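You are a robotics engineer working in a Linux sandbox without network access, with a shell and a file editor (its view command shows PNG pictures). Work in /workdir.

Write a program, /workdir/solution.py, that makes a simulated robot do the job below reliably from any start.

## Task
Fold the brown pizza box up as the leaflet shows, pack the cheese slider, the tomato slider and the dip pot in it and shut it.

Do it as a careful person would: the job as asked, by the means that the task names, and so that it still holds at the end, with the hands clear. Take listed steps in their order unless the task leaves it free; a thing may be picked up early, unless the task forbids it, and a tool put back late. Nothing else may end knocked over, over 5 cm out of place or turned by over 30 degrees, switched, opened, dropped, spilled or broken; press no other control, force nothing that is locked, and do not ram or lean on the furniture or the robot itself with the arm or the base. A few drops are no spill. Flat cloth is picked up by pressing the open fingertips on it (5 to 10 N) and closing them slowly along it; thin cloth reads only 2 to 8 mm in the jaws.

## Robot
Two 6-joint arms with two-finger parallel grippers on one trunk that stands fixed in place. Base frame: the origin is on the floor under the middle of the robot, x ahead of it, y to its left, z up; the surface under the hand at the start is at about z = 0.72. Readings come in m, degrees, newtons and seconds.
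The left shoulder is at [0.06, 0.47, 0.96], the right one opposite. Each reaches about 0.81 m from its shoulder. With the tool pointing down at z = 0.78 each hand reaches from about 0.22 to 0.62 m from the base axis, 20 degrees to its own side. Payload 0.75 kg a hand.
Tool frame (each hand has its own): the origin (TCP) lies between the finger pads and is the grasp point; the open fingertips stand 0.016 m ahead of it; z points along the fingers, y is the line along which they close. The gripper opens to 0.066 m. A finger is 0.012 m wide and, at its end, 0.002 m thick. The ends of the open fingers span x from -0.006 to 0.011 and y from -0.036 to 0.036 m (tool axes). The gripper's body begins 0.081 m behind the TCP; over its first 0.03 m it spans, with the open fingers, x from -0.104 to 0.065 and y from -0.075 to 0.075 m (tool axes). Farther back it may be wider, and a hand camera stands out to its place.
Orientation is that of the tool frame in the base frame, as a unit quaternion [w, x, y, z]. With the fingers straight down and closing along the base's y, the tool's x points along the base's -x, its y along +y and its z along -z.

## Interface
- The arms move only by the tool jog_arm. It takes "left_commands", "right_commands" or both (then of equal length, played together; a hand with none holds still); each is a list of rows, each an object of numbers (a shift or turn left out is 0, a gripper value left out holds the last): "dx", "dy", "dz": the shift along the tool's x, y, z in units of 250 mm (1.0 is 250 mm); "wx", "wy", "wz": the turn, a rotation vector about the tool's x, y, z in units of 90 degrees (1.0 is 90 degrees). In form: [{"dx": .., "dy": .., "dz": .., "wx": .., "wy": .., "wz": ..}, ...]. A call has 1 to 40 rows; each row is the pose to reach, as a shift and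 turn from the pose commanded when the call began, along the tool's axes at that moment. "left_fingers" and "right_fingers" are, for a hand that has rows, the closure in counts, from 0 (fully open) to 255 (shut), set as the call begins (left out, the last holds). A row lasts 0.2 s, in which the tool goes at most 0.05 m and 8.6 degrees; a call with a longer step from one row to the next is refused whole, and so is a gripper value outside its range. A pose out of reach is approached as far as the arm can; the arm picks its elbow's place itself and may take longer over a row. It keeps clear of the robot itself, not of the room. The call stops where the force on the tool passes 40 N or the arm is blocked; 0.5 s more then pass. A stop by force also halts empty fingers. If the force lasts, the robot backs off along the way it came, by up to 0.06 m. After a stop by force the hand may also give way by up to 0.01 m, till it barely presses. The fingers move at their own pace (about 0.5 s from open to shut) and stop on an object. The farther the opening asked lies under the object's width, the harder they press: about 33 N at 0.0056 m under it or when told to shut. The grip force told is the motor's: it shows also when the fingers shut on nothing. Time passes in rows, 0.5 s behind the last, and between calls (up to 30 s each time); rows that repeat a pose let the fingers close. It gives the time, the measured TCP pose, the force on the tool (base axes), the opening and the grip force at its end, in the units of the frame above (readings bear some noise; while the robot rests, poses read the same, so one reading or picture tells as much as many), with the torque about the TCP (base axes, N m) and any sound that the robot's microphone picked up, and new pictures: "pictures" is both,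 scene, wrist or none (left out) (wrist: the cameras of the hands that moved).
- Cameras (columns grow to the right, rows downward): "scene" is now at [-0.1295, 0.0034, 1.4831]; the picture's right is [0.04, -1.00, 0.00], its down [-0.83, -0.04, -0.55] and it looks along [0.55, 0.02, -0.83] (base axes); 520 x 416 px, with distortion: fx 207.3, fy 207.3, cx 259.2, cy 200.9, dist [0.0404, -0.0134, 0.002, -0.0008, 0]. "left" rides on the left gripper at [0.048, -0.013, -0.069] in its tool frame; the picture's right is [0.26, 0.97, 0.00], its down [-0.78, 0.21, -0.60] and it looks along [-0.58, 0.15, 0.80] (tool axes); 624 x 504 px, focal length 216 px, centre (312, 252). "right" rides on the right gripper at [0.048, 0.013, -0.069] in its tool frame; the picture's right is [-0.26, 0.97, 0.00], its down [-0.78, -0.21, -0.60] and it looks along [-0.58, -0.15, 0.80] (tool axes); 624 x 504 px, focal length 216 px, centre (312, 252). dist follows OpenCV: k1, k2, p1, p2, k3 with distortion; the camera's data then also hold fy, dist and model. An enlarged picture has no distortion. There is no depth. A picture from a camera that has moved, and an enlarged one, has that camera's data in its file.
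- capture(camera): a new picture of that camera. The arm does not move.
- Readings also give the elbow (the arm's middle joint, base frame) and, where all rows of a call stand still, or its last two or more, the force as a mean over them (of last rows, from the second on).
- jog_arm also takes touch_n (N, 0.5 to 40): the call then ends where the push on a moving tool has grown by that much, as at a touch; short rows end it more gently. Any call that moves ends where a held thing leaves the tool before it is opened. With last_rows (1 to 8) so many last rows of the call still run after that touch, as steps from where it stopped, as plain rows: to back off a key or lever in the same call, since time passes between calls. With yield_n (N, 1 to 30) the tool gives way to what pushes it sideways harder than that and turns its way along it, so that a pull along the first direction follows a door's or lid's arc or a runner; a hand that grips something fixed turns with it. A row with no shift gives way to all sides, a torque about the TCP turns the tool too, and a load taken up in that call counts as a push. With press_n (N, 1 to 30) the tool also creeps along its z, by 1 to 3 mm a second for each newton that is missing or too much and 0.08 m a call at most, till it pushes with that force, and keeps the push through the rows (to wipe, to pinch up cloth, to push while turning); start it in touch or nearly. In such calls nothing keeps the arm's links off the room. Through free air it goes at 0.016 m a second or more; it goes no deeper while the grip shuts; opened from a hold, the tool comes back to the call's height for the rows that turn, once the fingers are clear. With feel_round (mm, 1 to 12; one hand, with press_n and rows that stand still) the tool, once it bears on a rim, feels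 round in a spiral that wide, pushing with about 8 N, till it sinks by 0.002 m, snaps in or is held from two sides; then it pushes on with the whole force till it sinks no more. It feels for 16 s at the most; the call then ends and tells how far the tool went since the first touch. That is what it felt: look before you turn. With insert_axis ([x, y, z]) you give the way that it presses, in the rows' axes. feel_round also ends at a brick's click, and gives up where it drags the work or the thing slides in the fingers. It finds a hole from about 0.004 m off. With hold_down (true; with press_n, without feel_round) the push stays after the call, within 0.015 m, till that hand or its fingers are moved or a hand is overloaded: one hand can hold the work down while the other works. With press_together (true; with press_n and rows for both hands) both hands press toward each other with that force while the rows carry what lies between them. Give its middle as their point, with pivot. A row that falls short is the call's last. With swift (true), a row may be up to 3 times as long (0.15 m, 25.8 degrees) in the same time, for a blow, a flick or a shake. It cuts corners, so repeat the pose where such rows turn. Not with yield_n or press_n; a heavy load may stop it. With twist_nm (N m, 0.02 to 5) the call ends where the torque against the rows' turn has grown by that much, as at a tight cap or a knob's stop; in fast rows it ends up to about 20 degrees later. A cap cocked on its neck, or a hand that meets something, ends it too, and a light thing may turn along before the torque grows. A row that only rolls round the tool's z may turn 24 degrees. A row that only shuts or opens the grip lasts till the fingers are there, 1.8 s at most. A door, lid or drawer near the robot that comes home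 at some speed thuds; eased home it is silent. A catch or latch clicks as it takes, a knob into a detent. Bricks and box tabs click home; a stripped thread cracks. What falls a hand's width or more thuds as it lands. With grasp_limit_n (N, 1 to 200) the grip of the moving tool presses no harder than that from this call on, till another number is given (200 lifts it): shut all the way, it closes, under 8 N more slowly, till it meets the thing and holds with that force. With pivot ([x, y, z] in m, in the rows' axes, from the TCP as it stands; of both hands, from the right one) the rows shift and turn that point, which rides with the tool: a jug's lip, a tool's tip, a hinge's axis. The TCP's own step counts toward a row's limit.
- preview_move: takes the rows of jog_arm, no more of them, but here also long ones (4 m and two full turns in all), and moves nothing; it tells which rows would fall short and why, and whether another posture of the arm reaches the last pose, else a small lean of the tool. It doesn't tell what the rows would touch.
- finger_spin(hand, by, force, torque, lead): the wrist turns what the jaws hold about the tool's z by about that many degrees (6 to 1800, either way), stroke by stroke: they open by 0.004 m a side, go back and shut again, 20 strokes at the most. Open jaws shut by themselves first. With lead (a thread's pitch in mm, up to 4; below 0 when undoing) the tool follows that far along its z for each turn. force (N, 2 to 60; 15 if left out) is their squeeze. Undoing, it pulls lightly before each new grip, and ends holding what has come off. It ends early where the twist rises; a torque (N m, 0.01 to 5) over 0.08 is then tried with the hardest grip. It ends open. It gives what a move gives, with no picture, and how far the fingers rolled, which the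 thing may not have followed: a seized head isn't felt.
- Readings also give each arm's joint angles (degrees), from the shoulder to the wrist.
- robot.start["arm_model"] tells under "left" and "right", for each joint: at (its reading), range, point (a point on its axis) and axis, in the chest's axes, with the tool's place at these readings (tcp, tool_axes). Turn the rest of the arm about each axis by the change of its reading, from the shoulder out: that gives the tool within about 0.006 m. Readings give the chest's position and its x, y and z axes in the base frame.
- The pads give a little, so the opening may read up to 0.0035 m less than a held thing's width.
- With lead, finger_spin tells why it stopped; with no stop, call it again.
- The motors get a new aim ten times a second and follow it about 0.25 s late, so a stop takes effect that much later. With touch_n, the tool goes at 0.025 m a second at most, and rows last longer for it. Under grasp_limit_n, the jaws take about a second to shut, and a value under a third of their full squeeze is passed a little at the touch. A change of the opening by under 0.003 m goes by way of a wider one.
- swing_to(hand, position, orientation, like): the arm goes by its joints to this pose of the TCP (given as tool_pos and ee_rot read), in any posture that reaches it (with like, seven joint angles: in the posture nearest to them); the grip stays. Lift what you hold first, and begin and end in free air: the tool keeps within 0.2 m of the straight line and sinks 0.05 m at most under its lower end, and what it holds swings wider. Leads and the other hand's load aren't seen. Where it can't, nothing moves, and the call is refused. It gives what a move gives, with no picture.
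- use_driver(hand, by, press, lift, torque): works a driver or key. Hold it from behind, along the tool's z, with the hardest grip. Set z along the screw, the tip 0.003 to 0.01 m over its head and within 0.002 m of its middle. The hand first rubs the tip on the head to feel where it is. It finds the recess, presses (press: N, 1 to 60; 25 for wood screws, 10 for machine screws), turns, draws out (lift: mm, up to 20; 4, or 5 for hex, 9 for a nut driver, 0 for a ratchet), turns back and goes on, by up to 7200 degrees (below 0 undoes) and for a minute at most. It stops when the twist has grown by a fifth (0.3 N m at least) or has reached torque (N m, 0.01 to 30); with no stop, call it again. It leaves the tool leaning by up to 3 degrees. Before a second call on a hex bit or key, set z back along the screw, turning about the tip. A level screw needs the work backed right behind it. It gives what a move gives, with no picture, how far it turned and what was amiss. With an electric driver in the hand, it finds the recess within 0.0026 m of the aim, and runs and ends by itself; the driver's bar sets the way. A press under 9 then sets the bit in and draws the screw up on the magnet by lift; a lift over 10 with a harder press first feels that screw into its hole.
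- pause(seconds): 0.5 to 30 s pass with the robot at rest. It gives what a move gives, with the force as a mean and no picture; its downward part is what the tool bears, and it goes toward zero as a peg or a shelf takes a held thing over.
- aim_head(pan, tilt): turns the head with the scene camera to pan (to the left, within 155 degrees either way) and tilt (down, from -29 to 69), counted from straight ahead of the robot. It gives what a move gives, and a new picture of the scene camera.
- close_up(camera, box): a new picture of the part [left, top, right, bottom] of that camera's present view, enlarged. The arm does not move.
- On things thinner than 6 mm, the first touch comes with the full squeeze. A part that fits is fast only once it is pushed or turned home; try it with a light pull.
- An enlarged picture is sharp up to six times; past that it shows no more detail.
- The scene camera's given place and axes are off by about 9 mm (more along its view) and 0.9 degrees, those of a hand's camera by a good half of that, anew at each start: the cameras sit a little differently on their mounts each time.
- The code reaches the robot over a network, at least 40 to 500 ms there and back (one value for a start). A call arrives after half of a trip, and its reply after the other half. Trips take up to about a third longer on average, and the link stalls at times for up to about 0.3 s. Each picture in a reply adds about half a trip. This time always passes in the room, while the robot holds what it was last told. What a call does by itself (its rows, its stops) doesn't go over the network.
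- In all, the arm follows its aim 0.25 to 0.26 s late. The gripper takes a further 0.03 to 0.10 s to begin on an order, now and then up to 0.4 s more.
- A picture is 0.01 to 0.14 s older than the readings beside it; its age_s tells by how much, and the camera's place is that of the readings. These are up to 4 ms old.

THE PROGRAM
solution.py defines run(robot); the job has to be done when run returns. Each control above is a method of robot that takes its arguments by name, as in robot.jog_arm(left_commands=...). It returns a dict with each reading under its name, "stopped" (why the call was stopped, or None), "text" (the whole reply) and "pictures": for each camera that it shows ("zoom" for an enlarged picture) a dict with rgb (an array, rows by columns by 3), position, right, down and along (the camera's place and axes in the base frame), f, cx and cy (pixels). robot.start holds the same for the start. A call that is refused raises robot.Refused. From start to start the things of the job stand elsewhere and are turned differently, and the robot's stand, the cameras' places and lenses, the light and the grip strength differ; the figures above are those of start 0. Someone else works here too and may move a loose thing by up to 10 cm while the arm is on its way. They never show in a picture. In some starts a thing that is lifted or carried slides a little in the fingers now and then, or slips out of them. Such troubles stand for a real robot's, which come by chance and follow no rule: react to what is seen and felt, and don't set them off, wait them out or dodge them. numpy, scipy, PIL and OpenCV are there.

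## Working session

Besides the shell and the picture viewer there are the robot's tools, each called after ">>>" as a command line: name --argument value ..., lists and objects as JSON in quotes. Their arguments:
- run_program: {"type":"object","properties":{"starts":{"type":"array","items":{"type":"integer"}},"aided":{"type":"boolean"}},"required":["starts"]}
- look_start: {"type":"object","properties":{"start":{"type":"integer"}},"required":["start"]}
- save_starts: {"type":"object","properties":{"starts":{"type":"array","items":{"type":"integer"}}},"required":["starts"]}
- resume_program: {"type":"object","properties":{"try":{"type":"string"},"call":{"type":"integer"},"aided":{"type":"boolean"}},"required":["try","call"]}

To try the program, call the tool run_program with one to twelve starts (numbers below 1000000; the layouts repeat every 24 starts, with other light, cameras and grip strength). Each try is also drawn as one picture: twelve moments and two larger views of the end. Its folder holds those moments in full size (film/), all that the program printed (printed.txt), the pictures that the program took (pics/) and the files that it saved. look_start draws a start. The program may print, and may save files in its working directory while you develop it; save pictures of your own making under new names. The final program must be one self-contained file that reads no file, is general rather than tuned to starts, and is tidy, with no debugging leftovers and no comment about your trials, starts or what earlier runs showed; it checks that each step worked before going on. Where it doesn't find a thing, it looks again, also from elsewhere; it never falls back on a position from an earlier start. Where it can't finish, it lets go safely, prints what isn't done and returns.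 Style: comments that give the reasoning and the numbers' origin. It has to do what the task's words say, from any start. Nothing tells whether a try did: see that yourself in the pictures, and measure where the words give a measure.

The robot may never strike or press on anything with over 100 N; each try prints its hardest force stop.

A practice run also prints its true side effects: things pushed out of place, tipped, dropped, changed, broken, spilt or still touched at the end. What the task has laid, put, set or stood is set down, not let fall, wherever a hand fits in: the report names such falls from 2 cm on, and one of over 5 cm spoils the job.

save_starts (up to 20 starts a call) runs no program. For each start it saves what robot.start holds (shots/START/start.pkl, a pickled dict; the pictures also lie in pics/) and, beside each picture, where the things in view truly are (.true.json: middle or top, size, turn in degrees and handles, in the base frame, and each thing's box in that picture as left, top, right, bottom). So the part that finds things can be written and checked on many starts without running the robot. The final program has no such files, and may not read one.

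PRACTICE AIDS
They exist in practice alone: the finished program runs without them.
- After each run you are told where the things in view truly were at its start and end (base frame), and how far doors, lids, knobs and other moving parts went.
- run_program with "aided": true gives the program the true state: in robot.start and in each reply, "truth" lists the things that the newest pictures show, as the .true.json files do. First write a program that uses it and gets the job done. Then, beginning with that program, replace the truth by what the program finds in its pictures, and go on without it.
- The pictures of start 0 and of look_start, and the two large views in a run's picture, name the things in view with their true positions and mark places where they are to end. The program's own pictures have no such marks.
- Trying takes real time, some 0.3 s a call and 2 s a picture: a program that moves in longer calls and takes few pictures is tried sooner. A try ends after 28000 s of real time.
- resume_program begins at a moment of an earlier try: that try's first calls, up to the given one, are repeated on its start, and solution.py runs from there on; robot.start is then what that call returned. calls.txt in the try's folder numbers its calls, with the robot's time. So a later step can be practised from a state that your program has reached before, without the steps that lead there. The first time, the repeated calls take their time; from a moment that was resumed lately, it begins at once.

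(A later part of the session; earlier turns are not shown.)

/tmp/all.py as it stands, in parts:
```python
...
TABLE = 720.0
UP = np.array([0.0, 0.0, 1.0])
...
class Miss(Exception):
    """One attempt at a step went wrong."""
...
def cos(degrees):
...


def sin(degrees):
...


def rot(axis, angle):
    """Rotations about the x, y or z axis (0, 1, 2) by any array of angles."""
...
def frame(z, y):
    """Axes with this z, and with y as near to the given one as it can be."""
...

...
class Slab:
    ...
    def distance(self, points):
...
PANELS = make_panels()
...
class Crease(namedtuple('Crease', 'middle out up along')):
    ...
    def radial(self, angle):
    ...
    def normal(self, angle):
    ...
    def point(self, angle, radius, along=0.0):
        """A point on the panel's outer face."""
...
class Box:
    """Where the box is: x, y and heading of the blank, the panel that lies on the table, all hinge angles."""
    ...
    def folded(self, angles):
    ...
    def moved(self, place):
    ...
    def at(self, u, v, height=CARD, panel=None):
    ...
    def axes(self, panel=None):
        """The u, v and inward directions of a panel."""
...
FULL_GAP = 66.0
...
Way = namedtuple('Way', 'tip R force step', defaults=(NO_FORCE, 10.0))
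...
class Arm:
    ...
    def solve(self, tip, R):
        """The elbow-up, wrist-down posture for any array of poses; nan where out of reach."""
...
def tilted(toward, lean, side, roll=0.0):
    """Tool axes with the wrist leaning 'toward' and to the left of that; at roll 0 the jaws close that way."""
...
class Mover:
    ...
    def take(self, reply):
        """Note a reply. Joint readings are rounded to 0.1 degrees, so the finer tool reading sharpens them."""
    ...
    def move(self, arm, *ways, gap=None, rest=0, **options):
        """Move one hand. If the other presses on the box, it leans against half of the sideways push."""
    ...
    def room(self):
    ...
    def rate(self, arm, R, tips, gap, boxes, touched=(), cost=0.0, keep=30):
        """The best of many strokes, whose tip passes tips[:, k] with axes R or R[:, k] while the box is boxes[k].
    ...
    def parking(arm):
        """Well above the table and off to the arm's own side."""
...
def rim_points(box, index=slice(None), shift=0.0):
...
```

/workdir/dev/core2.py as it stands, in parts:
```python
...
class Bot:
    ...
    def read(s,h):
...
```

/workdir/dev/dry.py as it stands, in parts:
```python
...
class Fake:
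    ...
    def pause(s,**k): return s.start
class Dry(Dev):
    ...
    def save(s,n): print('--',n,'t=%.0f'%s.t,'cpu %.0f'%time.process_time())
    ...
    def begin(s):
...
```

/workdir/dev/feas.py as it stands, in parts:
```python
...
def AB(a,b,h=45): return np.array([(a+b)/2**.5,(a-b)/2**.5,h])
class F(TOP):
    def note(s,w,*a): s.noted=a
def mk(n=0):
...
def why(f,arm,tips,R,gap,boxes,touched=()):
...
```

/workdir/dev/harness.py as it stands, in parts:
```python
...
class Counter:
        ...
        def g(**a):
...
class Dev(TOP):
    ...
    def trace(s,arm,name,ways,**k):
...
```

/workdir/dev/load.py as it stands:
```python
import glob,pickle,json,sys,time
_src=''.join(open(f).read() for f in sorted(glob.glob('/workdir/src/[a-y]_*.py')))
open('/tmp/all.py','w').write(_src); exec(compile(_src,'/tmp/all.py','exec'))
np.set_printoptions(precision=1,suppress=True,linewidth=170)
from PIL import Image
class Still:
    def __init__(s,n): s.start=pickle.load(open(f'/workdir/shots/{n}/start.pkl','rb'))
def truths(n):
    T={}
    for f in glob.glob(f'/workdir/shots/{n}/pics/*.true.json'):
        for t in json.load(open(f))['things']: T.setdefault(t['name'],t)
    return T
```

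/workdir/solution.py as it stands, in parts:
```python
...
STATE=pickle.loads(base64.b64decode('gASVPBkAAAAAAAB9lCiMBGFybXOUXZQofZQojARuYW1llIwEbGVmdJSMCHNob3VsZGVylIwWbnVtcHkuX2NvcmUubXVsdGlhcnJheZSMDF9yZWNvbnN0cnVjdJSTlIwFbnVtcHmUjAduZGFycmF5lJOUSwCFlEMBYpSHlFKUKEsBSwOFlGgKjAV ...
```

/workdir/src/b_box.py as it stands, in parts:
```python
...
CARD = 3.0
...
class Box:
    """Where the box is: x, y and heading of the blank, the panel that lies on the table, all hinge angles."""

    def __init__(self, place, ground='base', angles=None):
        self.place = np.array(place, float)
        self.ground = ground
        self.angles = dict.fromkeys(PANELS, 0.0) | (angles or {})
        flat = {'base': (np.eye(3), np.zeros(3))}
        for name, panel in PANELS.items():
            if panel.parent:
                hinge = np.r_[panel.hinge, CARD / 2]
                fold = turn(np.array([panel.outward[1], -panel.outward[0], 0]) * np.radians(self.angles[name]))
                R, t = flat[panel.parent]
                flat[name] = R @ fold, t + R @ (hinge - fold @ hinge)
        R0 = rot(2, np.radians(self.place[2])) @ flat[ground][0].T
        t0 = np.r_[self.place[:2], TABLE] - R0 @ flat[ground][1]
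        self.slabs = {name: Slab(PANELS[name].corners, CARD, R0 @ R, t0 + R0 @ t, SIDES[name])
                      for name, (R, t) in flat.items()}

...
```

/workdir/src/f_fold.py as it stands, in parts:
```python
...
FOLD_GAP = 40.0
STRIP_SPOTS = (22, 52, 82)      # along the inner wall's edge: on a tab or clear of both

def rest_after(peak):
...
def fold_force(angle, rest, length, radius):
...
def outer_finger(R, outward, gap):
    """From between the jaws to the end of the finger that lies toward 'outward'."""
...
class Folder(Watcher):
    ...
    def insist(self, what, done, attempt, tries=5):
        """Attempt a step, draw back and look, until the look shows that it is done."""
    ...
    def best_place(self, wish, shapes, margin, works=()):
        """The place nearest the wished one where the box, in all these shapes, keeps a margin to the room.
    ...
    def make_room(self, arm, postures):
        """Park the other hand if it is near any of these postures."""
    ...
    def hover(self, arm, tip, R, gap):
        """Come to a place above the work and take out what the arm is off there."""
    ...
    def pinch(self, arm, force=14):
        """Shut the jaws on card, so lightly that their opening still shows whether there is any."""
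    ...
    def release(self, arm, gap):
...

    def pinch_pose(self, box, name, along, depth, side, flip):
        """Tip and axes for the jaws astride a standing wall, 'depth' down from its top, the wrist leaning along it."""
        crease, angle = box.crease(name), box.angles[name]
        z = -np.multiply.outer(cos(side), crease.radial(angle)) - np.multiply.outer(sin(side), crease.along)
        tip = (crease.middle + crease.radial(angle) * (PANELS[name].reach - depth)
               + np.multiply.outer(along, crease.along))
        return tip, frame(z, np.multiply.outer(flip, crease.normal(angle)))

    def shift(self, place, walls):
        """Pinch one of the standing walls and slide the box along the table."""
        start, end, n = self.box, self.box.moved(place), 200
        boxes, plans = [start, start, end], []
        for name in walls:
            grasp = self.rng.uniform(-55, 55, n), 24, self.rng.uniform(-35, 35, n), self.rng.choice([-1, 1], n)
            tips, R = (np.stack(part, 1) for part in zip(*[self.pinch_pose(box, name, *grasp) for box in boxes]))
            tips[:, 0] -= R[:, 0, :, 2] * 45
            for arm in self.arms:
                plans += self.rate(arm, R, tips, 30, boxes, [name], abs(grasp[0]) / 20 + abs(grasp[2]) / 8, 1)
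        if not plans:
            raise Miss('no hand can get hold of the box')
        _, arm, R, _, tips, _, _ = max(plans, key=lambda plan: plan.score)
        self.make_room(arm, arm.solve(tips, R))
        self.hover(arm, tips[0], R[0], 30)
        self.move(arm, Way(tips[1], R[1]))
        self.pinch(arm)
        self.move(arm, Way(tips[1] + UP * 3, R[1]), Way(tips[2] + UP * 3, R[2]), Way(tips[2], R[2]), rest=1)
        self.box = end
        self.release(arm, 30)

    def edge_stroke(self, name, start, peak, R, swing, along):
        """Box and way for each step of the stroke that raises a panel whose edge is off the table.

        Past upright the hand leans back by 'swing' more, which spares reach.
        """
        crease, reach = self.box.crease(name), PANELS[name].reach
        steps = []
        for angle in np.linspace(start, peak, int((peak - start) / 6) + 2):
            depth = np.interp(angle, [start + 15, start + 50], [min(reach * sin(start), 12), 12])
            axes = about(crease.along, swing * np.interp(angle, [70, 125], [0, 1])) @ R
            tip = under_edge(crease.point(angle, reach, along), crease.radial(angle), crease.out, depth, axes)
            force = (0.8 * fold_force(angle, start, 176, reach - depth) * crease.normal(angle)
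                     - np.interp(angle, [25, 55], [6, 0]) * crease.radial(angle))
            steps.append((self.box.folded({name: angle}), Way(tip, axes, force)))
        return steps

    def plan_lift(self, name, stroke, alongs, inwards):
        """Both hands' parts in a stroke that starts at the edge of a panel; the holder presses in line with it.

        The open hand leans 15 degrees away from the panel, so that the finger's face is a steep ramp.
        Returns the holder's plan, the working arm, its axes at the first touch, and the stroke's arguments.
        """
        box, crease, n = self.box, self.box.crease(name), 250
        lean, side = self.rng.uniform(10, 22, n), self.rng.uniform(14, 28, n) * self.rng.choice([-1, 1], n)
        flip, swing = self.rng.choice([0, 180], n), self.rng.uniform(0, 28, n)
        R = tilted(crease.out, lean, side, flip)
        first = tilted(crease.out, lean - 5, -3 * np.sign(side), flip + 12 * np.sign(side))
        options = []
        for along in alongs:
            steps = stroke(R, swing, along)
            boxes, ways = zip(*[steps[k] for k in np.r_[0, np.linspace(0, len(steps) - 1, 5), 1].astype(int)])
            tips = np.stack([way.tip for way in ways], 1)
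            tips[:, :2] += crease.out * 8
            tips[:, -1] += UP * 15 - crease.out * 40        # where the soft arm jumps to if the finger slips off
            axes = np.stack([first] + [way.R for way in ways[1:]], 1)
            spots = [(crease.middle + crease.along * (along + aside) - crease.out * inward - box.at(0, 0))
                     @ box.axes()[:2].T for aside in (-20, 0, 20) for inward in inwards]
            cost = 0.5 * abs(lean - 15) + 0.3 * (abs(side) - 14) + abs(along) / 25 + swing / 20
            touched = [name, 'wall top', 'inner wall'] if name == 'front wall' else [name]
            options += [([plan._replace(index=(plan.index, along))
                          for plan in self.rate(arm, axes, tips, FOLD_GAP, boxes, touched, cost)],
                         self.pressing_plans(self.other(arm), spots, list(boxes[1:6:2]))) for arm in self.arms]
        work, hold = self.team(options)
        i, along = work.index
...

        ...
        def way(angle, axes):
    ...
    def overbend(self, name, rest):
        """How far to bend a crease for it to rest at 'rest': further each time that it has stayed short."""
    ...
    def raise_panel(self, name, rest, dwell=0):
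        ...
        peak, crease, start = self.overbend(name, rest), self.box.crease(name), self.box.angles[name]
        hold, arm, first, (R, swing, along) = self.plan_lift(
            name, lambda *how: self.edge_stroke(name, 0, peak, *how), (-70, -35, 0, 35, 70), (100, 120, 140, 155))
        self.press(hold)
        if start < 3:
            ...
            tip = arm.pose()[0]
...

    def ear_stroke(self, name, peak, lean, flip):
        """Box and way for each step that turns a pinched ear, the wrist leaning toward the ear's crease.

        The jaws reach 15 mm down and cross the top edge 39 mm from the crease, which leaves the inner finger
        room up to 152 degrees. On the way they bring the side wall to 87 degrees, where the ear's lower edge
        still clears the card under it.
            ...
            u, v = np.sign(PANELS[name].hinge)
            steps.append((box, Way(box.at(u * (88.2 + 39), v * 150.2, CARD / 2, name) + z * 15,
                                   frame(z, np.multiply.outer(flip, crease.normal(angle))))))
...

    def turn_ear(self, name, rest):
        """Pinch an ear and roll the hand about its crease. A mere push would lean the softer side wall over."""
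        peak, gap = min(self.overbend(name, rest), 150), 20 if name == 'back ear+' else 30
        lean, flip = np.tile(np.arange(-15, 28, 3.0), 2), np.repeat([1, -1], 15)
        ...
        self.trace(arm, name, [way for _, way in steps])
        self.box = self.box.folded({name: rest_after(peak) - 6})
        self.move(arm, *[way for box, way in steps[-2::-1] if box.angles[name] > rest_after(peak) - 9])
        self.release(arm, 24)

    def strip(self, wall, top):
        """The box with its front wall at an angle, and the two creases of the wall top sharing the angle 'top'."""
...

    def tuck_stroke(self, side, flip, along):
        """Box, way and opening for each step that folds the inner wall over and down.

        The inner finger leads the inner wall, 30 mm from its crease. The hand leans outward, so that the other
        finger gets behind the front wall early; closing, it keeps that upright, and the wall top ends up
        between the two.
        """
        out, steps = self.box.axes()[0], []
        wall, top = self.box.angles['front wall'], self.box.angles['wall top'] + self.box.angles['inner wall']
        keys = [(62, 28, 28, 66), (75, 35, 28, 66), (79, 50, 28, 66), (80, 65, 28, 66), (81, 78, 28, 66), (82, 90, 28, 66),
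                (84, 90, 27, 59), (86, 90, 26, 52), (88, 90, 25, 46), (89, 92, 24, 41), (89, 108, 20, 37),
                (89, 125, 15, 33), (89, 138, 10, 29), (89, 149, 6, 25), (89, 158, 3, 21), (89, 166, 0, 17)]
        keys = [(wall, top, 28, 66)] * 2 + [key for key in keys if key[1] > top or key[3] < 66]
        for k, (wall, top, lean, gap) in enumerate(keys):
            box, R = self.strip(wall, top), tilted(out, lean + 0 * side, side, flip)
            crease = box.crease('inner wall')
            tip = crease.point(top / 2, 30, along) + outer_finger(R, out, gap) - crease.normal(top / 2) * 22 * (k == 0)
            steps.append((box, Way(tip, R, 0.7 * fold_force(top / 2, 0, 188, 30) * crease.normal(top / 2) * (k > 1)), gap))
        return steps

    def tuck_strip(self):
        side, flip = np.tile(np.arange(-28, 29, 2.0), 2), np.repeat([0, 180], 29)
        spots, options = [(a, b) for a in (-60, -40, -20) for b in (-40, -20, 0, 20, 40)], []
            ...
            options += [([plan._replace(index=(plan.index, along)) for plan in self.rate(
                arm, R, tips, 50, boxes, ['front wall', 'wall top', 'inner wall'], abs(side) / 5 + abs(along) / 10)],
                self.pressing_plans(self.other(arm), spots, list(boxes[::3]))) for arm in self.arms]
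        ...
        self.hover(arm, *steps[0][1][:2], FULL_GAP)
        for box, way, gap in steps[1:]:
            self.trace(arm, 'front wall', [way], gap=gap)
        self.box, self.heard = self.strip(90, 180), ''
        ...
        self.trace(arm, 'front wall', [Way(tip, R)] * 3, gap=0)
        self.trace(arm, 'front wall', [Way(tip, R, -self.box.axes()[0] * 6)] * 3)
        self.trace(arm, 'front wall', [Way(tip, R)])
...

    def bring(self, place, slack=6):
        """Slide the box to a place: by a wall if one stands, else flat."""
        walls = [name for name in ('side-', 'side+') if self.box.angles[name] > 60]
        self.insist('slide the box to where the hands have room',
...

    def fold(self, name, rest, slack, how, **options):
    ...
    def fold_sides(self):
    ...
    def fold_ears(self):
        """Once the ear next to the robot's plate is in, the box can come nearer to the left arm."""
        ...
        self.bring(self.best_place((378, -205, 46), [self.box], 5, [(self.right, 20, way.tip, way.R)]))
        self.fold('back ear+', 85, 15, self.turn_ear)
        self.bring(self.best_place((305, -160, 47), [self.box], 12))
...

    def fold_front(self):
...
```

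View /workdir/v/m.png

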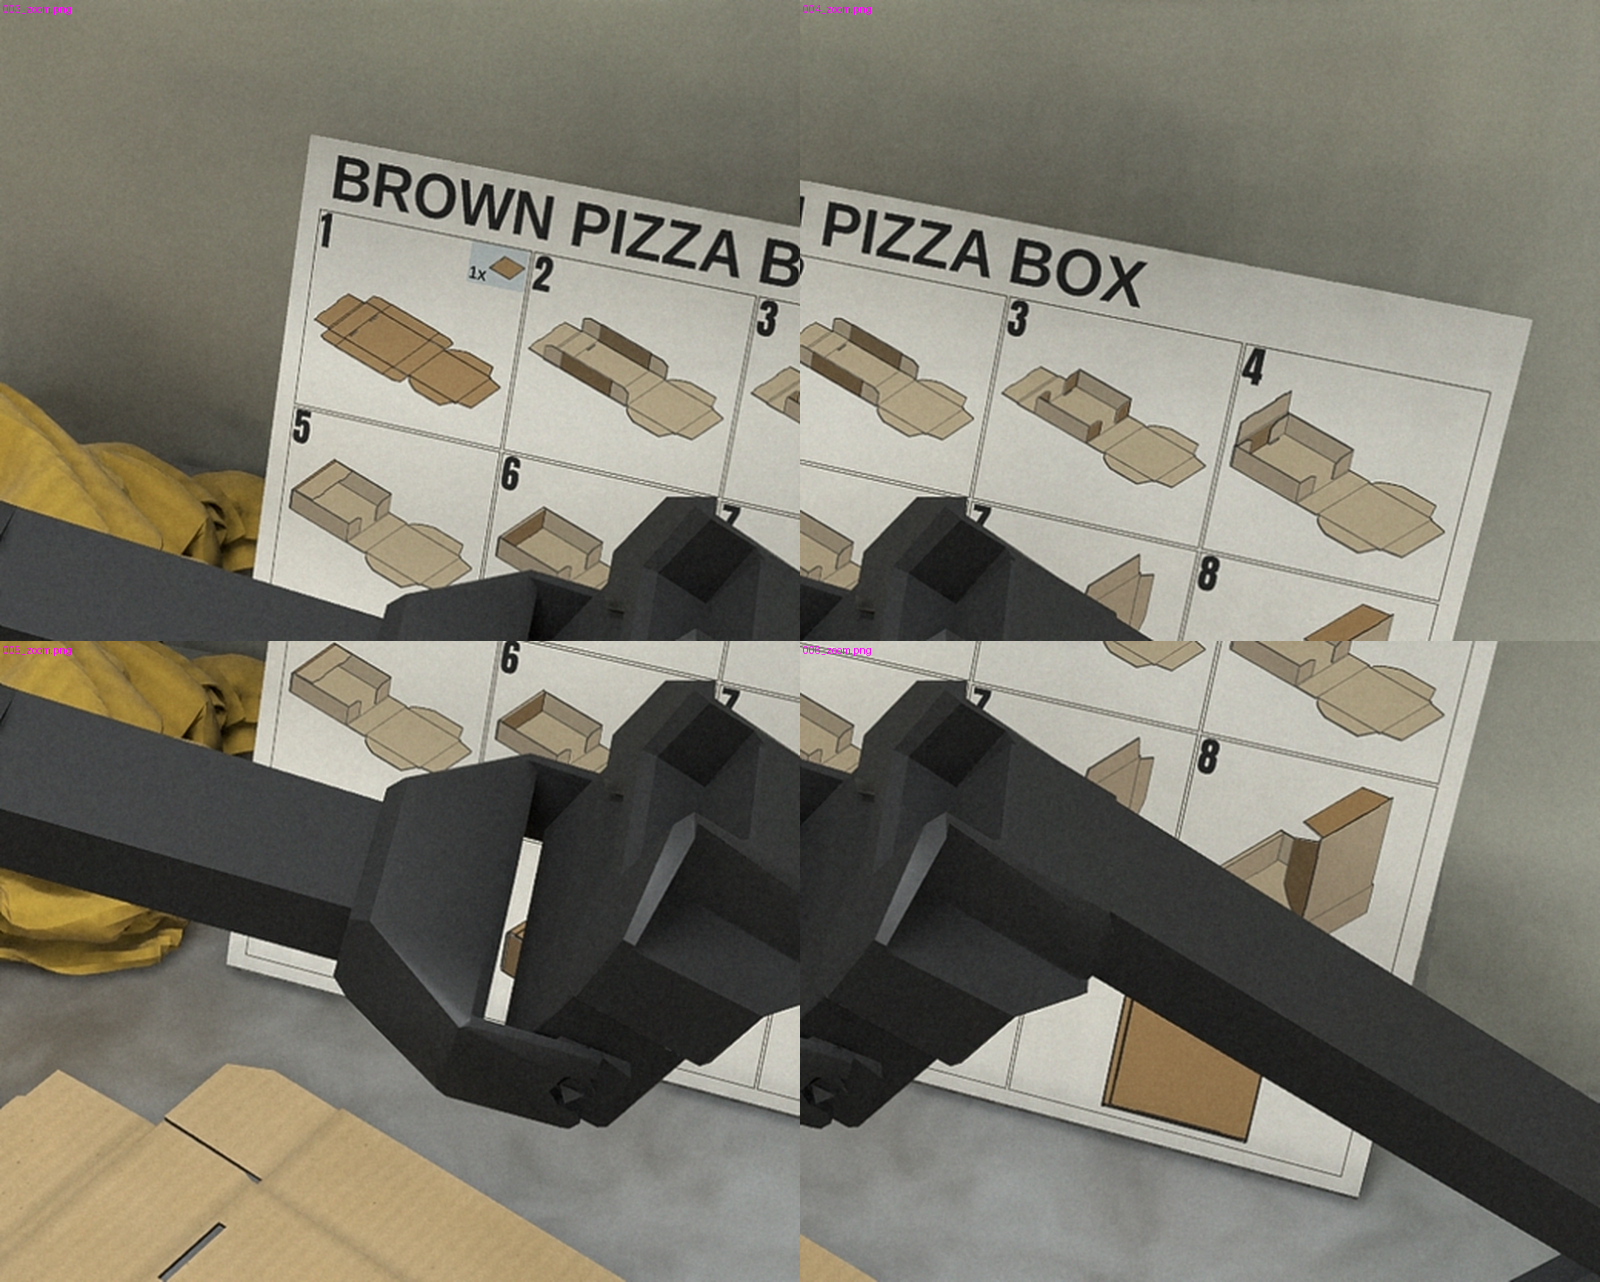

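```bash
cd /workdir/runs/034_start1/pics; python3 ../../../dev/mont.py /workdir/v/m.png 3 560 293_left.png 298_left.png 304_left.png 293_right.png 298_right.png 304_right.png
```

```text
(no output)
```

View /workdir/v/m.png

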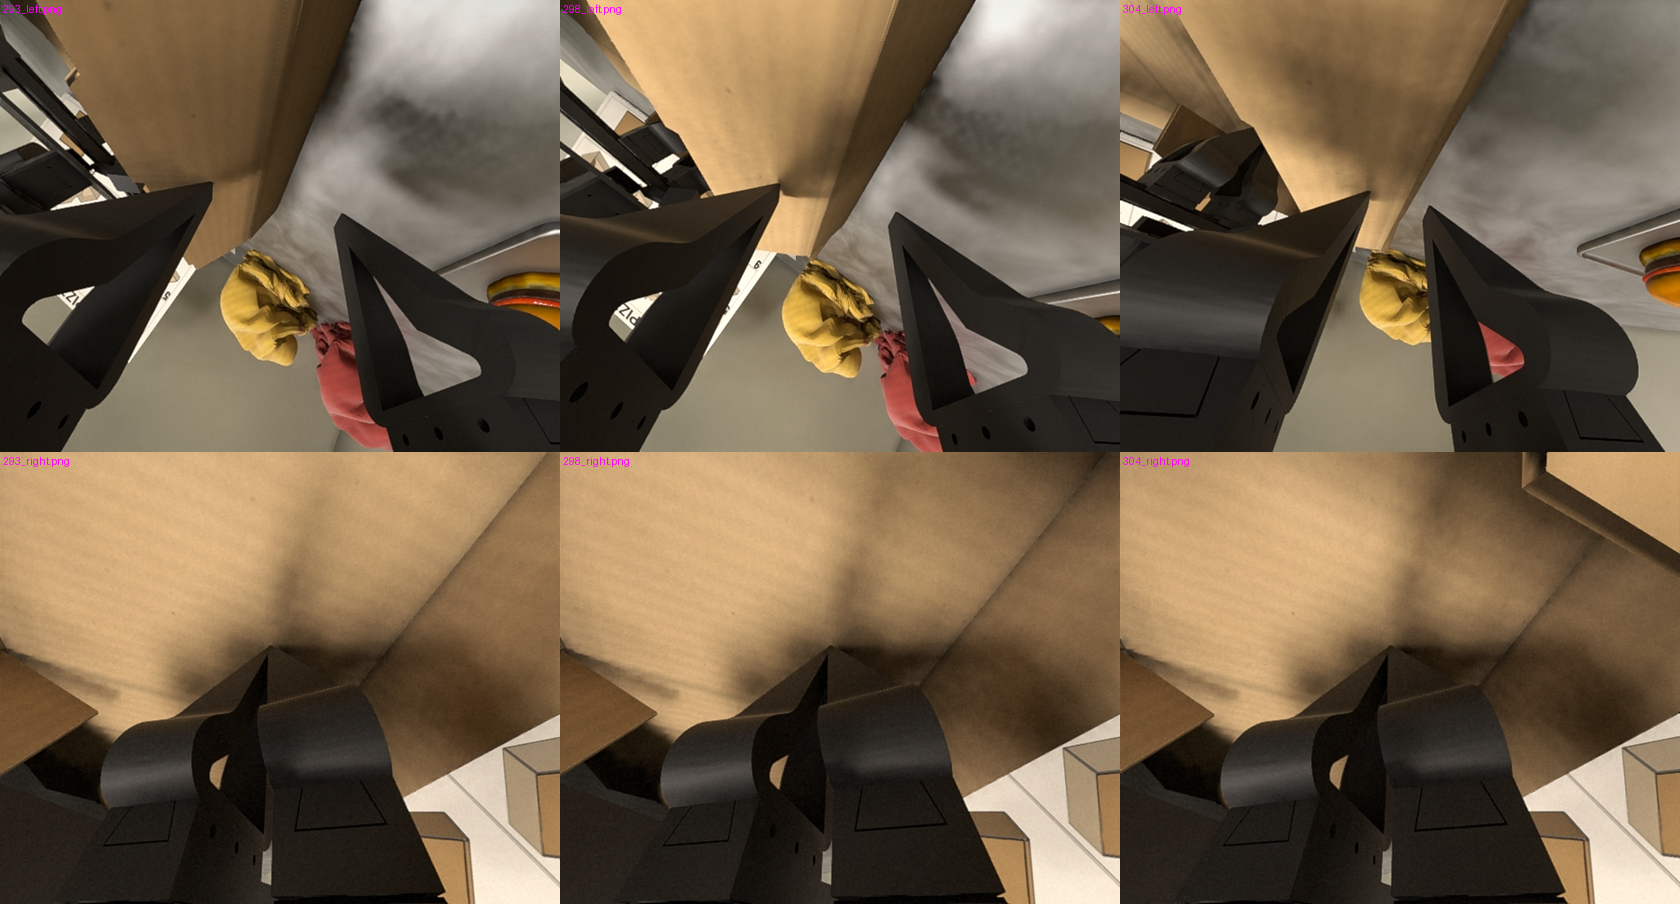

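```bash
cd /workdir; python3 - <<'E'
s=open('src/f_fold.py').read()
a=s.index("    def tuck_stroke("); b=s.index("    def tuck_strip(")
s=s[:a]+'''    def tuck_stroke(self, side, flip, along):
        """Box, way and opening for each step that folds the inner wall over and down.

        The inner finger leads the inner wall, 36 mm from its crease; that first tips the front wall inward.
        The hand leans outward, so that the other finger gets behind the front wall early; closing, it keeps
        that from springing back, and the wall top ends up between the two.
        """
        out, steps = self.box.axes()[0], []
        wall, top = self.box.angles['front wall'], self.box.angles['wall top'] + self.box.angles['inner wall']
        keys = [(75, 20, 28), (88, 25, 28), (96, 35, 28), (98, 50, 28), (98, 65, 28), (98, 80, 28), (97, 95, 28),
                (96, 110, 28), (94, 125, 24), (92, 138, 18), (91, 149, 12), (90, 158, 6), (90, 166, 0)]
        keys = [(wall, top, 28)] * 2 + [key for key in keys if key[1] > min(top, 100)]
        for k, (wall, top, lean) in enumerate(keys):
            box, R = self.strip(wall, top), tilted(out, lean + 0 * side, side, flip)
            crease = box.crease('inner wall')
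            finger = crease.point(top / 2, 36, along) - crease.normal(top / 2) * 22 * (k == 0)
            gap = min((box.at(95, 0) - finger) @ out / cos(lean), FULL_GAP) if top > 90 and k > 1 else FULL_GAP
            force = fold_force(top / 2, 0, 188, 36) * crease.normal(top / 2) * (k > 1)
            steps.append((box, Way(finger + outer_finger(R, out, gap), R, force), gap))
        return steps

'''+s[b:]
s=s.replace("for box, way, gap in steps[1:]:\n            self.trace(arm, 'front wall', [way], gap=gap)","for _, way, gap in steps[1:]:\n            self.trace(arm, 'front wall', [way], gap=gap)")
s=s.replace("Way(tip, R, -self.box.axes()[0] * 6)","Way(tip, R, -self.box.axes()[0] * 4)")
# ears
s=s.replace("The jaws reach 15 mm down and cross the top edge 39 mm from the crease, which leaves the inner finger\n        room up to 152 degrees.","The jaws reach 13 mm down and cross the top edge 39 mm from the crease, which leaves the inner finger\n        room up to 156 degrees.")
s=s.replace("CARD / 2, name) + z * 15,","CARD / 2, name) + z * 13,")
s=s.replace("min(self.overbend(name, rest), 150)","min(self.overbend(name, rest), 156)")
s=s.replace("""        self.box = self.box.folded({name: rest_after(peak) - 6})
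        self.move(arm, *[way for box, way in steps[-2::-1] if box.angles[name] > rest_after(peak) - 9])
""","""        self.box = self.box.folded({name: rest_after(peak) - 3})
        self.take(self.robot.pause(seconds=15))
        self.move(arm, *[way for box, way in steps[-2::-1] if box.angles[name] > rest_after(peak) - 6])
""")
s=s.replace("85, 15, self.turn_ear","91, 11, self.turn_ear")
# shift -> carry
a=s.index("    def pinch_pose("); b=s.index("    def edge_stroke(")
s=s[:a]+'''    def pinch_pose(self, box, name, along, depth, side, flip):
        """Tip and axes for the jaws astride a standing wall, 'depth' down from its top, the wrist leaning along it."""
        crease, angle = box.crease(name), box.angles[name]
        z = -np.multiply.outer(cos(side), crease.radial(angle)) - np.multiply.outer(sin(side), crease.along)
        tip = (crease.middle + crease.radial(angle) * (PANELS[name].reach - depth)
               + crease.normal(angle) * PANELS['wall top'].reach / 2 * (name == 'front wall')
               + np.multiply.outer(along, crease.along))
        return tip, frame(z, np.multiply.outer(flip, crease.normal(angle)))

    def take_hold(self, boxes, walls, depth=24, force=14):
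        """Pinch one of the walls so that the hand can go along with all these boxes. Returns the arm and its ways."""
        n, plans = 300, []
        for name in walls:
            grasp = self.rng.uniform(-55, 55, n), depth, self.rng.uniform(-35, 35, n), self.rng.choice([-1, 1], n)
            path = [boxes[0], *boxes, boxes[-1]]
            tips, R = (np.stack(part, 1) for part in zip(*[self.pinch_pose(box, name, *grasp) for box in path]))
            tips[:, [0, -1]] -= R[:, [0, -1], :, 2] * (depth + 20)
            for arm in self.arms:
                plans += self.rate(arm, R, tips, 32, path, STRIP if name == 'front wall' else [name],
                                   abs(grasp[0]) / 20 + abs(grasp[2]) / 8, 1)
        if not plans:
            raise Miss('no hand can get hold of the box')
        score, arm, R, _, tips, _, _ = max(plans, key=lambda plan: plan.score)
        self.note('hold', round(score), arm.name)
        self.make_room(arm, arm.solve(tips, R))
        self.hover(arm, tips[0], R[0], 32)
        self.move(arm, Way(tips[1], R[1]))
        self.pinch(arm, force)
        return arm, [Way(*pose) for pose in zip(tips[1:], R[1:])]

    def shift(self, place, walls):
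        """Pinch one of the standing walls and slide the box along the table."""
        arm, (start, end, away) = self.take_hold([self.box, self.box.moved(place)], walls)
        self.move(arm, *[way._replace(tip=way.tip + UP * 3) for way in (start, end)], end, rest=1)
        self.box = self.box.moved(place)
        self.release(arm, 32)
        self.move(arm, away)

'''+s[b:]
s=s.replace("touched = [name, 'wall top', 'inner wall'] if name == 'front wall' else [name]","touched = STRIP if name == 'front wall' else [name]")
s=s.replace("boxes, ['front wall', 'wall top', 'inner wall'], abs(side)","boxes, STRIP, abs(side)")
s=s.replace("STRIP_SPOTS = (22","STRIP = ('front wall', 'wall top', 'inner wall')\nSTRIP_SPOTS = (22")
s=s.replace("walls = [name for name in ('side-', 'side+') if self.box.angles[name] > 60]","walls = [name for name in ('side-', 'side+', 'front wall') if self.box.angles[name] > 60]")
s+='''
    def pitched(self, pitch, place):
        """The box with its lid flat on the table and its nose up."""
        return Box(place, 'lid', self.box.angles | {'back wall': pitch})

    def rock_up(self):
        """Fold the back wall by tipping the rest of the box up about its crease.

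        The box stays nose up, as far as the crease keeps its bend. So it can slide on over the things in
        front of it, which brings its lid out from under the robot's plate, flat and in reach.
        """
        start, peak = self.box.place, 92
        end = self.best_place((500, -20, 45), [self.pitched(42, start)], 12)
        pitches = np.r_[np.linspace(0, peak, 13), np.linspace(peak, rest_after(peak), 6)[1:]]
        shares = np.interp(np.maximum.accumulate(pitches), [0, 20, 45, peak], [0, 0.5, 0.95, 1])
        boxes = [self.pitched(pitch, start + (end - start) * share) for pitch, share in zip(pitches, shares)]
        arm, ways = self.take_hold(boxes, ['front wall'], 38, 200)
        self.trace(arm, ('back wall', 'lid', 'back ear+', 'side+', 'side-', 'front wall', 'inner wall'), ways[:13])
        self.box = boxes[-1]
        self.take(self.robot.pause(seconds=10))
        self.move(arm, *ways[13:-1])
        self.release(arm, 32)
        self.move(arm, ways[-1])
'''
open('src/f_fold.py','w').write(s)
E
cat > /tmp/a.py <<'E'
exec(open('/workdir/dev/feas.py').read())
for n in (1,20):
  f=mk(n)
  f.box=Box((317,-177,47),angles={'side+':89,'side-':89,'front ear+':90,'front ear-':90,'back ear+':86,'back ear-':86,'front wall':90,'wall top':90,'inner wall':90})
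  for a in f.arms: a.q=a.solve(f.parking(a),tilted(np.array([0,1.,0]),0.,0.,0.))
  start,peak=f.box.place,92
  for wish in (AB(342,365),AB(300,365),AB(260,365),AB(220,365)):
    end = f.best_place(wish, [f.pitched(42, start)], 12)
    pitches = np.r_[np.linspace(0, peak, 13), np.linspace(peak, rest_after(peak), 6)[1:]]
    shares = np.interp(np.maximum.accumulate(pitches), [0, 20, 45, peak], [0, 0.5, 0.95, 1])
    boxes = [f.pitched(pitch, start + (end - start) * share) for pitch, share in zip(pitches, shares)]
    N=300;depth=38
    grasp = f.rng.uniform(-55, 55, N), depth, f.rng.uniform(-35, 35, N), f.rng.choice([-1, 1], N)
    path = [boxes[0], *boxes, boxes[-1]]
    tips, R = (np.stack(part, 1) for part in zip(*[f.pinch_pose(box, 'front wall', *grasp) for box in path]))
    tips[:, [0, -1]] -= R[:, [0, -1], :, 2] * (depth + 20)
    for arm in f.arms:
        P=f.rate(arm, R, tips, 32, path, STRIP,abs(grasp[0]) / 20 + abs(grasp[2]) / 8, 1)
        for p in P: print(n,wish,end,arm.name,round(p.score),[round(g[p.index]) for g in (grasp[0],grasp[2],grasp[3])],why(f,arm,p.tips[1:15:3],p.R[1:15:3],32,path[1:15:3],STRIP), min(s.distance(rim_points(b)).min() for b in boxes for k,s in f.things.items() if k!='tray').round())
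E
python3 /tmp/a.py
```

```text
Traceback (most recent call last):
  File "/tmp/a.py", line 16, in <module>
    tips[:, [0, -1]] -= R[:, [0, -1], :, 2] * (depth + 20)
ValueError: operands could not be broadcast together with shapes (300,2,3) (2,300,3) (300,2,3) 
```

```bash
cd /workdir; sed -i 's/R\[:, \[0, -1\], :, 2\]/R[..., 2][:, [0, -1]]/' src/f_fold.py /tmp/a.py; python3 /tmp/a.py
```

```text
1 [499.9 -16.3  45. ] [499.9 -16.3  45. ] right 27 [3, -19, -1] q[44, 24, 55, 68] inner wall#30:26 | q[44, 31, 46, 60] inner wall#30:26 | q[40, 58, 29, 30] inner wall#30:26 | q[30, 130, 37, -50] inner wall#30:26 | q[34, 148, 75, -80] inner wall#30:26 35.0
1 [470.2 -46.   45. ] [470.2 -46.   45. ] right 27 [10, 19, 1] q[45, -23, 57, -65] inner wall#30:26 | q[41, -34, 45, -54] inner wall#30:26 | q[34, -67, 30, -17] front wall#30:26 | q[25, -126, 43, 51] inner wall#30:26 | q[32, -141, 80, 81] inner wall#30:26 38.0
1 [441.9 -74.2  45. ] [441.9 -74.2  45. ] right 27 [6, -19, -1] q[44, 24, 55, 68] inner wall#30:26 | q[36, 36, 40, 54] inner wall#30:26 | q[28, 77, 26, 8] inner wall#30:26 | q[20, 135, 44, -59] front wall#30:26 | q[30, 146, 86, -86] inner wall#30:26 41.0
1 [ 413.7 -102.5   45. ] [ 413.7 -102.5   45. ] right 26 [-3, -18, -1] q[44, 22, 55, 69] inner wall#30:29 | q[33, 36, 37, 52] inner wall#30:29 | q[22, 85, 25, -2] inner wall#30:29 | q[16, 137, 47, -63] inner wall#30:29 | q[29, 144, 91, -90] inner wall#30:29 43.0
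20 [499.9 -16.3  45. ] [499.9 -16.3  45. ] right 27 [3, -19, -1] q[44, 24, 55, 68] inner wall#30:26 | q[44, 31, 46, 60] inner wall#30:26 | q[40, 58, 29, 30] inner wall#30:26 | q[30, 130, 37, -50] inner wall#30:26 | q[34, 148, 75, -80] inner wall#30:26 32.0
20 [470.2 -46.   45. ] [470.2 -46.   45. ] right 27 [10, 19, 1] q[45, -23, 57, -65] inner wall#30:26 | q[41, -34, 45, -54] inner wall#30:26 | q[34, -67, 30, -17] front wall#30:26 | q[25, -126, 43, 51] inner wall#30:26 | q[32, -141, 80, 81] inner wall#30:26 48.0
20 [441.9 -74.2  45. ] [441.9 -74.2  45. ] right 27 [6, -19, -1] q[44, 24, 55, 68] inner wall#30:26 | q[36, 36, 40, 54] inner wall#30:26 | q[28, 77, 26, 8] inner wall#30:26 | q[20, 135, 44, -59] front wall#30:26 | q[30, 146, 86, -86] inner wall#30:26 66.0
20 [ 413.7 -102.5   45. ] [ 413.7 -102.5   45. ] right 26 [-3, -18, -1] q[44, 22, 55, 69] inner wall#30:29 | q[33, 36, 37, 52] inner wall#30:29 | q[22, 85, 25, -2] inner wall#30:29 | q[16, 137, 47, -63] inner wall#30:29 | q[29, 144, 91, -90] inner wall#30:29 85.0
```

```bash
cd /workdir; python3 - <<'E'
s=open('src/b_box.py').read()
s=s.replace('''    """Where the box is: x, y and heading of the blank, the panel that lies on the table, all hinge angles."""

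    def __init__(self, place, ground='base', angles=None):
''','''    """Where the box is: x, y and heading of the blank, the panel that lies on the table, all hinge angles.

    While it is carried, 'tip' turns all of it nose down about the back wall's foot.
    """

    def __init__(self, place, ground='base', angles=None, tip=0.0):
''')
s=s.replace('''        R0 = rot(2, np.radians(self.place[2])) @ flat[ground][0].T
        t0 = np.r_[self.place[:2], TABLE] - R0 @ flat[ground][1]
''','''        heading, foot = rot(2, np.radians(self.place[2])), np.r_[PANELS['back wall'].hinge, CARD / 2]
        tipped = heading @ rot(1, np.radians(tip))
        R0 = tipped @ flat[ground][0].T
        t0 = np.r_[self.place[:2], TABLE] + (heading - tipped) @ foot - R0 @ flat[ground][1]
''')
open('src/b_box.py','w').write(s)
s=open('src/f_fold.py').read()
s=s.replace('''        hold, arm, first, (R, swing, along) = self.plan_lift(
            name, lambda *how: self.edge_stroke(name, 0, peak, *how), (-70, -35, 0, 35, 70), (100, 120, 140, 155))
''','''        alongs = np.linspace(-1, 1, 5) * {'side': 70, 'wing': 32, 'flap': 64}[name[:4]]
        hold, arm, first, (R, swing, along) = self.plan_lift(
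            name, lambda *how: self.edge_stroke(name, 0, peak, *how), alongs, (100, 120, 140, 155))
''')
s=s.replace("walls = [name for name in ('side-', 'side+', 'front wall') if self.box.angles[name] > 60]","""walls = ('side-', 'side+', 'front wall') if self.box.ground == 'base' else ('front wall',)
        walls = [name for name in walls if self.box.angles[name] > 60]""")
s+='''
    def fold_lid(self):
        for name, wish, rest in (('wing-', (490, -15, 45), 82), ('wing+', (525, -45, 43), 82), ('flap', (525, -45, 43), 98)):
            self.bring(self.best_place(wish, [self.box.folded({name: angle}) for angle in (0, 45, 60, 85)], 8), 14)
            self.fold(name, rest, 6, self.raise_panel, dwell=10)
            self.save(name)

    def rock_down(self):
        """Put the box back on its base. The lid rises as the nose comes down, and passes the robot's plate."""
        start, pitch = self.box.place, self.box.angles['back wall']

        def tipped(tip, place):
            return Box(place, 'lid', self.box.angles, tip)

        end = self.best_place((380, -135, 45), [tipped(pitch, start)], 12)
        middle = self.best_place((2 * start + end) / 3, [tipped(pitch / 2, start)], 12)
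        places = np.r_[np.linspace(start, middle, 4)[:-1], np.linspace(middle, end, 5)]
        boxes = [tipped(pitch * share, place) for share, place in zip((0, 0.17, 0.33, 0.5, 0.63, 0.76, 0.88, 1), places)]
        self.note('down', start, middle, end, [round(min(s.distance(rim_points(b)).min() for s in self.room())) for b in boxes])
        arm, ways = self.take_hold(boxes, ['front wall'], 38, 200)
        self.move(arm, *ways[:-1], rest=1)
        self.box = Box(end, 'base', self.box.angles)
        self.release(arm, 32)
        self.move(arm, ways[-1])
'''
open('src/f_fold.py','w').write(s)
E
cat > dev/t2.py <<'E'
def test(d):
    d.fine=5; d.both=True
    d.insist('lock the front wall', lambda: d.box.angles['front wall'] > 80, d.tuck_strip, 1)
    d.save('front')
    if d.box.angles['inner wall']<70: return
    d.fine=0; d.peaks={}
    d.fold('back ear-', 91, 11, d.turn_ear)
    way = d.ear_stroke('back ear+', 90, np.array([9.0]), np.array([1]))[0][1]
    d.fold('back ear+', 91, 11, d.turn_ear)
    d.save('ears2'); d.fine=2; d.both=False
    d.insist('raise the back wall', lambda: d.box.angles['back wall'] > 35, d.rock_up, 1)
    d.save('up'); d.fine=0
    d.fold_lid()
    d.insist('set down', lambda: d.box.ground=='base', d.rock_down, 1)
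    d.save('down')
E
cat > dev/t1.py <<'E'
def test(d):
    if not STATE: d.begin()
    d.fold_sides(); d.save('sides')
    d.fold_ears(); d.save('ears')
    d.fold_front(); d.save('front')
    d.insist('raise the back wall', lambda: d.box.angles['back wall'] > 35, d.rock_up, 1)
    d.save('up')
    d.fold_lid()
    d.insist('set down', lambda: d.box.ground=='base', d.rock_down, 1)
    d.save('down')
E
python3 dev/mk.py dev/t1.py; python3 dev/dry.py 1 20| grep -v '^team [6-9]'; python3 dev/mk.py dev/t2.py runs/034_start1/state_strip.pkl; N=300 python3 dev/crash.py | grep -v ' tip '
```

```text
== layout 1
-- cal t=55 cpu 1
hold 13 right
-- sides t=169 cpu 7
hold 31 right
team 56 apart 90: r 26 at [-129 105] z [14 -12] | l 0 at [165 80] z [25 -60]
hold 28 right
-- ears t=343 cpu 9
hold 30 right
-- strip t=390 cpu 11
   CLOSE room 5 arms 134 ['left'] hover tuck_strip
   CLOSE room 5 arms 147 ['left'] hover tuck_strip
-- front t=433 cpu 11
hold 26 right
-- up t=466 cpu 12
-- wing- t=507 cpu 15
hold 28 right
-- wing+ t=563 cpu 18
team none
miss fold the flap there is no room for both hands
Failed to fold the flap (there is no room for both hands), looking again.
team none
miss fold the flap there is no room for both hands
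Failed to fold the flap (there is no room for both hands), looking again.
team none
miss fold the flap there is no room for both hands
Failed to fold the flap (there is no room for both hands), looking again.
team none
miss fold the flap there is no room for both hands
Failed to fold the flap (there is no room for both hands), looking again.
team none
miss fold the flap there is no room for both hands
Failed to fold the flap (there is no room for both hands), looking again.
GIVEUP could not fold the flap
== layout 20
-- cal t=64 cpu 26
hold 31 right
-- sides t=175 cpu 31
hold 31 right
team none
miss fold the back ear+ there is no room for both hands
Failed to fold the back ear+ (there is no room for both hands), looking again.
team none
miss fold the back ear+ there is no room for both hands
Failed to fold the back ear+ (there is no room for both hands), looking again.
team none
miss fold the back ear+ there is no room for both hands
Failed to fold the back ear+ (there is no room for both hands), looking again.
team none
miss fold the back ear+ there is no room for both hands
Failed to fold the back ear+ (there is no room for both hands), looking again.
team none
miss fold the back ear+ there is no room for both hands
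Failed to fold the back ear+ (there is no room for both hands), looking again.
GIVEUP could not fold the back ear+
resume call 235
Failed to fold the back ear+ (there is no room for both hands), looking again.
Failed to fold the back ear+ (there is no room for both hands), looking again.
Failed to fold the back ear+ (there is no room for both hands), looking again.
Failed to fold the back ear+ (there is no room for both hands), looking again.
Failed to fold the back ear+ (there is no room for both hands), looking again.
235 team 70 apart 37: l 11 at [190 15] z [-0 -47] | r 29 at [-60 -40] z [5 -27]
259 STATE front t=37
259 team 90 apart 169: r 30 at [-97 -75] z [0 5] | l 30 at [190 80] z [4 -16]
271 team none
271 miss fold the back ear+ there is no room for both hands
271 team none
271 miss fold the back ear+ there is no room for both hands
271 team none
271 miss fold the back ear+ there is no room for both hands
271 team none
271 miss fold the back ear+ there is no room for both hands
271 team none
271 miss fold the back ear+ there is no room for both hands
271 Traceback (most recent call last):
  File "/workdir/solution.py", line 1513, in run
    try: test(d)
         ~~~~^^^
  File "/workdir/solution.py", line 1525, in test
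    d.fold('back ear+', 91, 11, d.turn_ear)
    ~~~~~~^^^^^^^^^^^^^^^^^^^^^^^^^^^^^^^^^
  File "/workdir/solution.py", line 1337, in fold
    self.insist(f'fold the {name}', lambda: self.box.angles[name] > rest - slack,
    ~~~~~~~~~~~^^^^^^^^^^^^^^^^^^^^^^^^^^^^^^^^^^^^^^^^^^^^^^^^^^^^^^^^^^^^^^^^^^
                lambda: how(name, rest, **options))
                ^^^^^^^^^^^^^^^^^^^^^^^^^^^^^^^^^^^
  File "/workdir/solution.py", line 944, in insist
    raise GiveUp(f'could not {what}')
GiveUp: could not fold the back ear+

271 END t=80
```

```bash
cd /workdir; cat > /tmp/a.py <<'E'
exec(open('/workdir/dev/feas.py').read())
f=mk(1)
f.box=Box((525,-45,43),'lid',angles={'side+':89,'side-':89,'front ear+':90,'front ear-':90,'back ear+':86,'back ear-':86,'front wall':90,'wall top':90,'inner wall':90,'back wall':50,'wing+':84,'wing-':84})
for a in f.arms: a.q=a.solve(f.parking(a),tilted(np.array([0,1.,0]),0.,0.,0.))
o=f.pair
def pair(a,b):
    r=o(a,b); print(len(a),len(b),a and (a[0].arm.name,round(a[0].score)),b and round(b[0].score),r[0]); return r
f.pair=pair
for peak in (168,135):
  try: f.plan_lift('flap', lambda *how: f.edge_stroke('flap', 0, peak, *how), (-60,0,60),(100, 120, 140, 155))
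  except Miss as e: print(e)
cr=f.box.crease('flap')
for side in(-15,15):
  for flip in (0,180):
    R=tilted(cr.out,np.array(15.),np.array(side*1.),flip*1.)
    st=f.edge_stroke('flap',0,168,R,0,0); st=st[::5]+st[-1:]
    for arm in f.arms[1:]: print(arm.name,side,flip,why(f,arm,[w.tip for b,w in st],[R]*len(st),40,[b for b,w in st],['flap']))
E
python3 /tmp/a.py
```

```text
0 300 [] 30 -inf
0 14 [] 6 -inf
0 300 [] 31 -inf
0 1 [] -25 -inf
0 300 [] 30 -inf
1 0 ('right', -27) [] -inf
there is no room for both hands
0 300 [] 31 -inf
0 21 [] 11 -inf
0 300 [] 30 -inf
0 1 [] -15 -inf
0 299 [] 30 -inf
1 0 ('right', 16) [] -inf
there is no room for both hands
right -15 0 q[21, -84, 17, 7] plate#30:-33 | q[17, -69, 19, -9] plate#30:-18 | q[16, -58, 20, -22] plate#30:-3 | q[17, -51, 22, -31] plate#30:12 | q[19, -48, 23, -34] plate#30:20 | q[22, -49, 22, -33] plate#30:24 | q[25, -52, 21, -31] lid#2:26
right -15 180 q[21, -85, 17, -174] plate#20:3 | q[17, -70, 18, 170] plate#20:8 | q[16, -58, 20, 157] plate#20:20 | q[16, -51, 22, 148] plate#20:35 | q[18, -48, 23, 145] plate#20:48 | q[22, -49, 22, 145] lid#3:40 | q[25, -52, 21, 148] lid#3:27
right 15 0 q[21, 81, 18, 175] plate#30:20 | q[17, 67, 19, -170] plate#19:29 | q[16, 57, 21, -158] plate#19:42 | q[16, 50, 23, -149] lid#2:56 | q[19, 47, 24, -146] lid#2:51 | q[22, 48, 23, -147] lid#2:40 | q[25, 51, 22, -150] lid#2:27
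right 15 180 q[22, 80, 18, -6] lid#2:31 | q[18, 67, 20, 9] plate#20:42 | q[17, 57, 21, 21] plate#20:55 | q[17, 50, 23, 29] lid#3:55 | q[19, 47, 24, 33] lid#3:50 | q[23, 48, 23, 32] lid#3:39 | q[26, 51, 22, 30] lid#3:26
```

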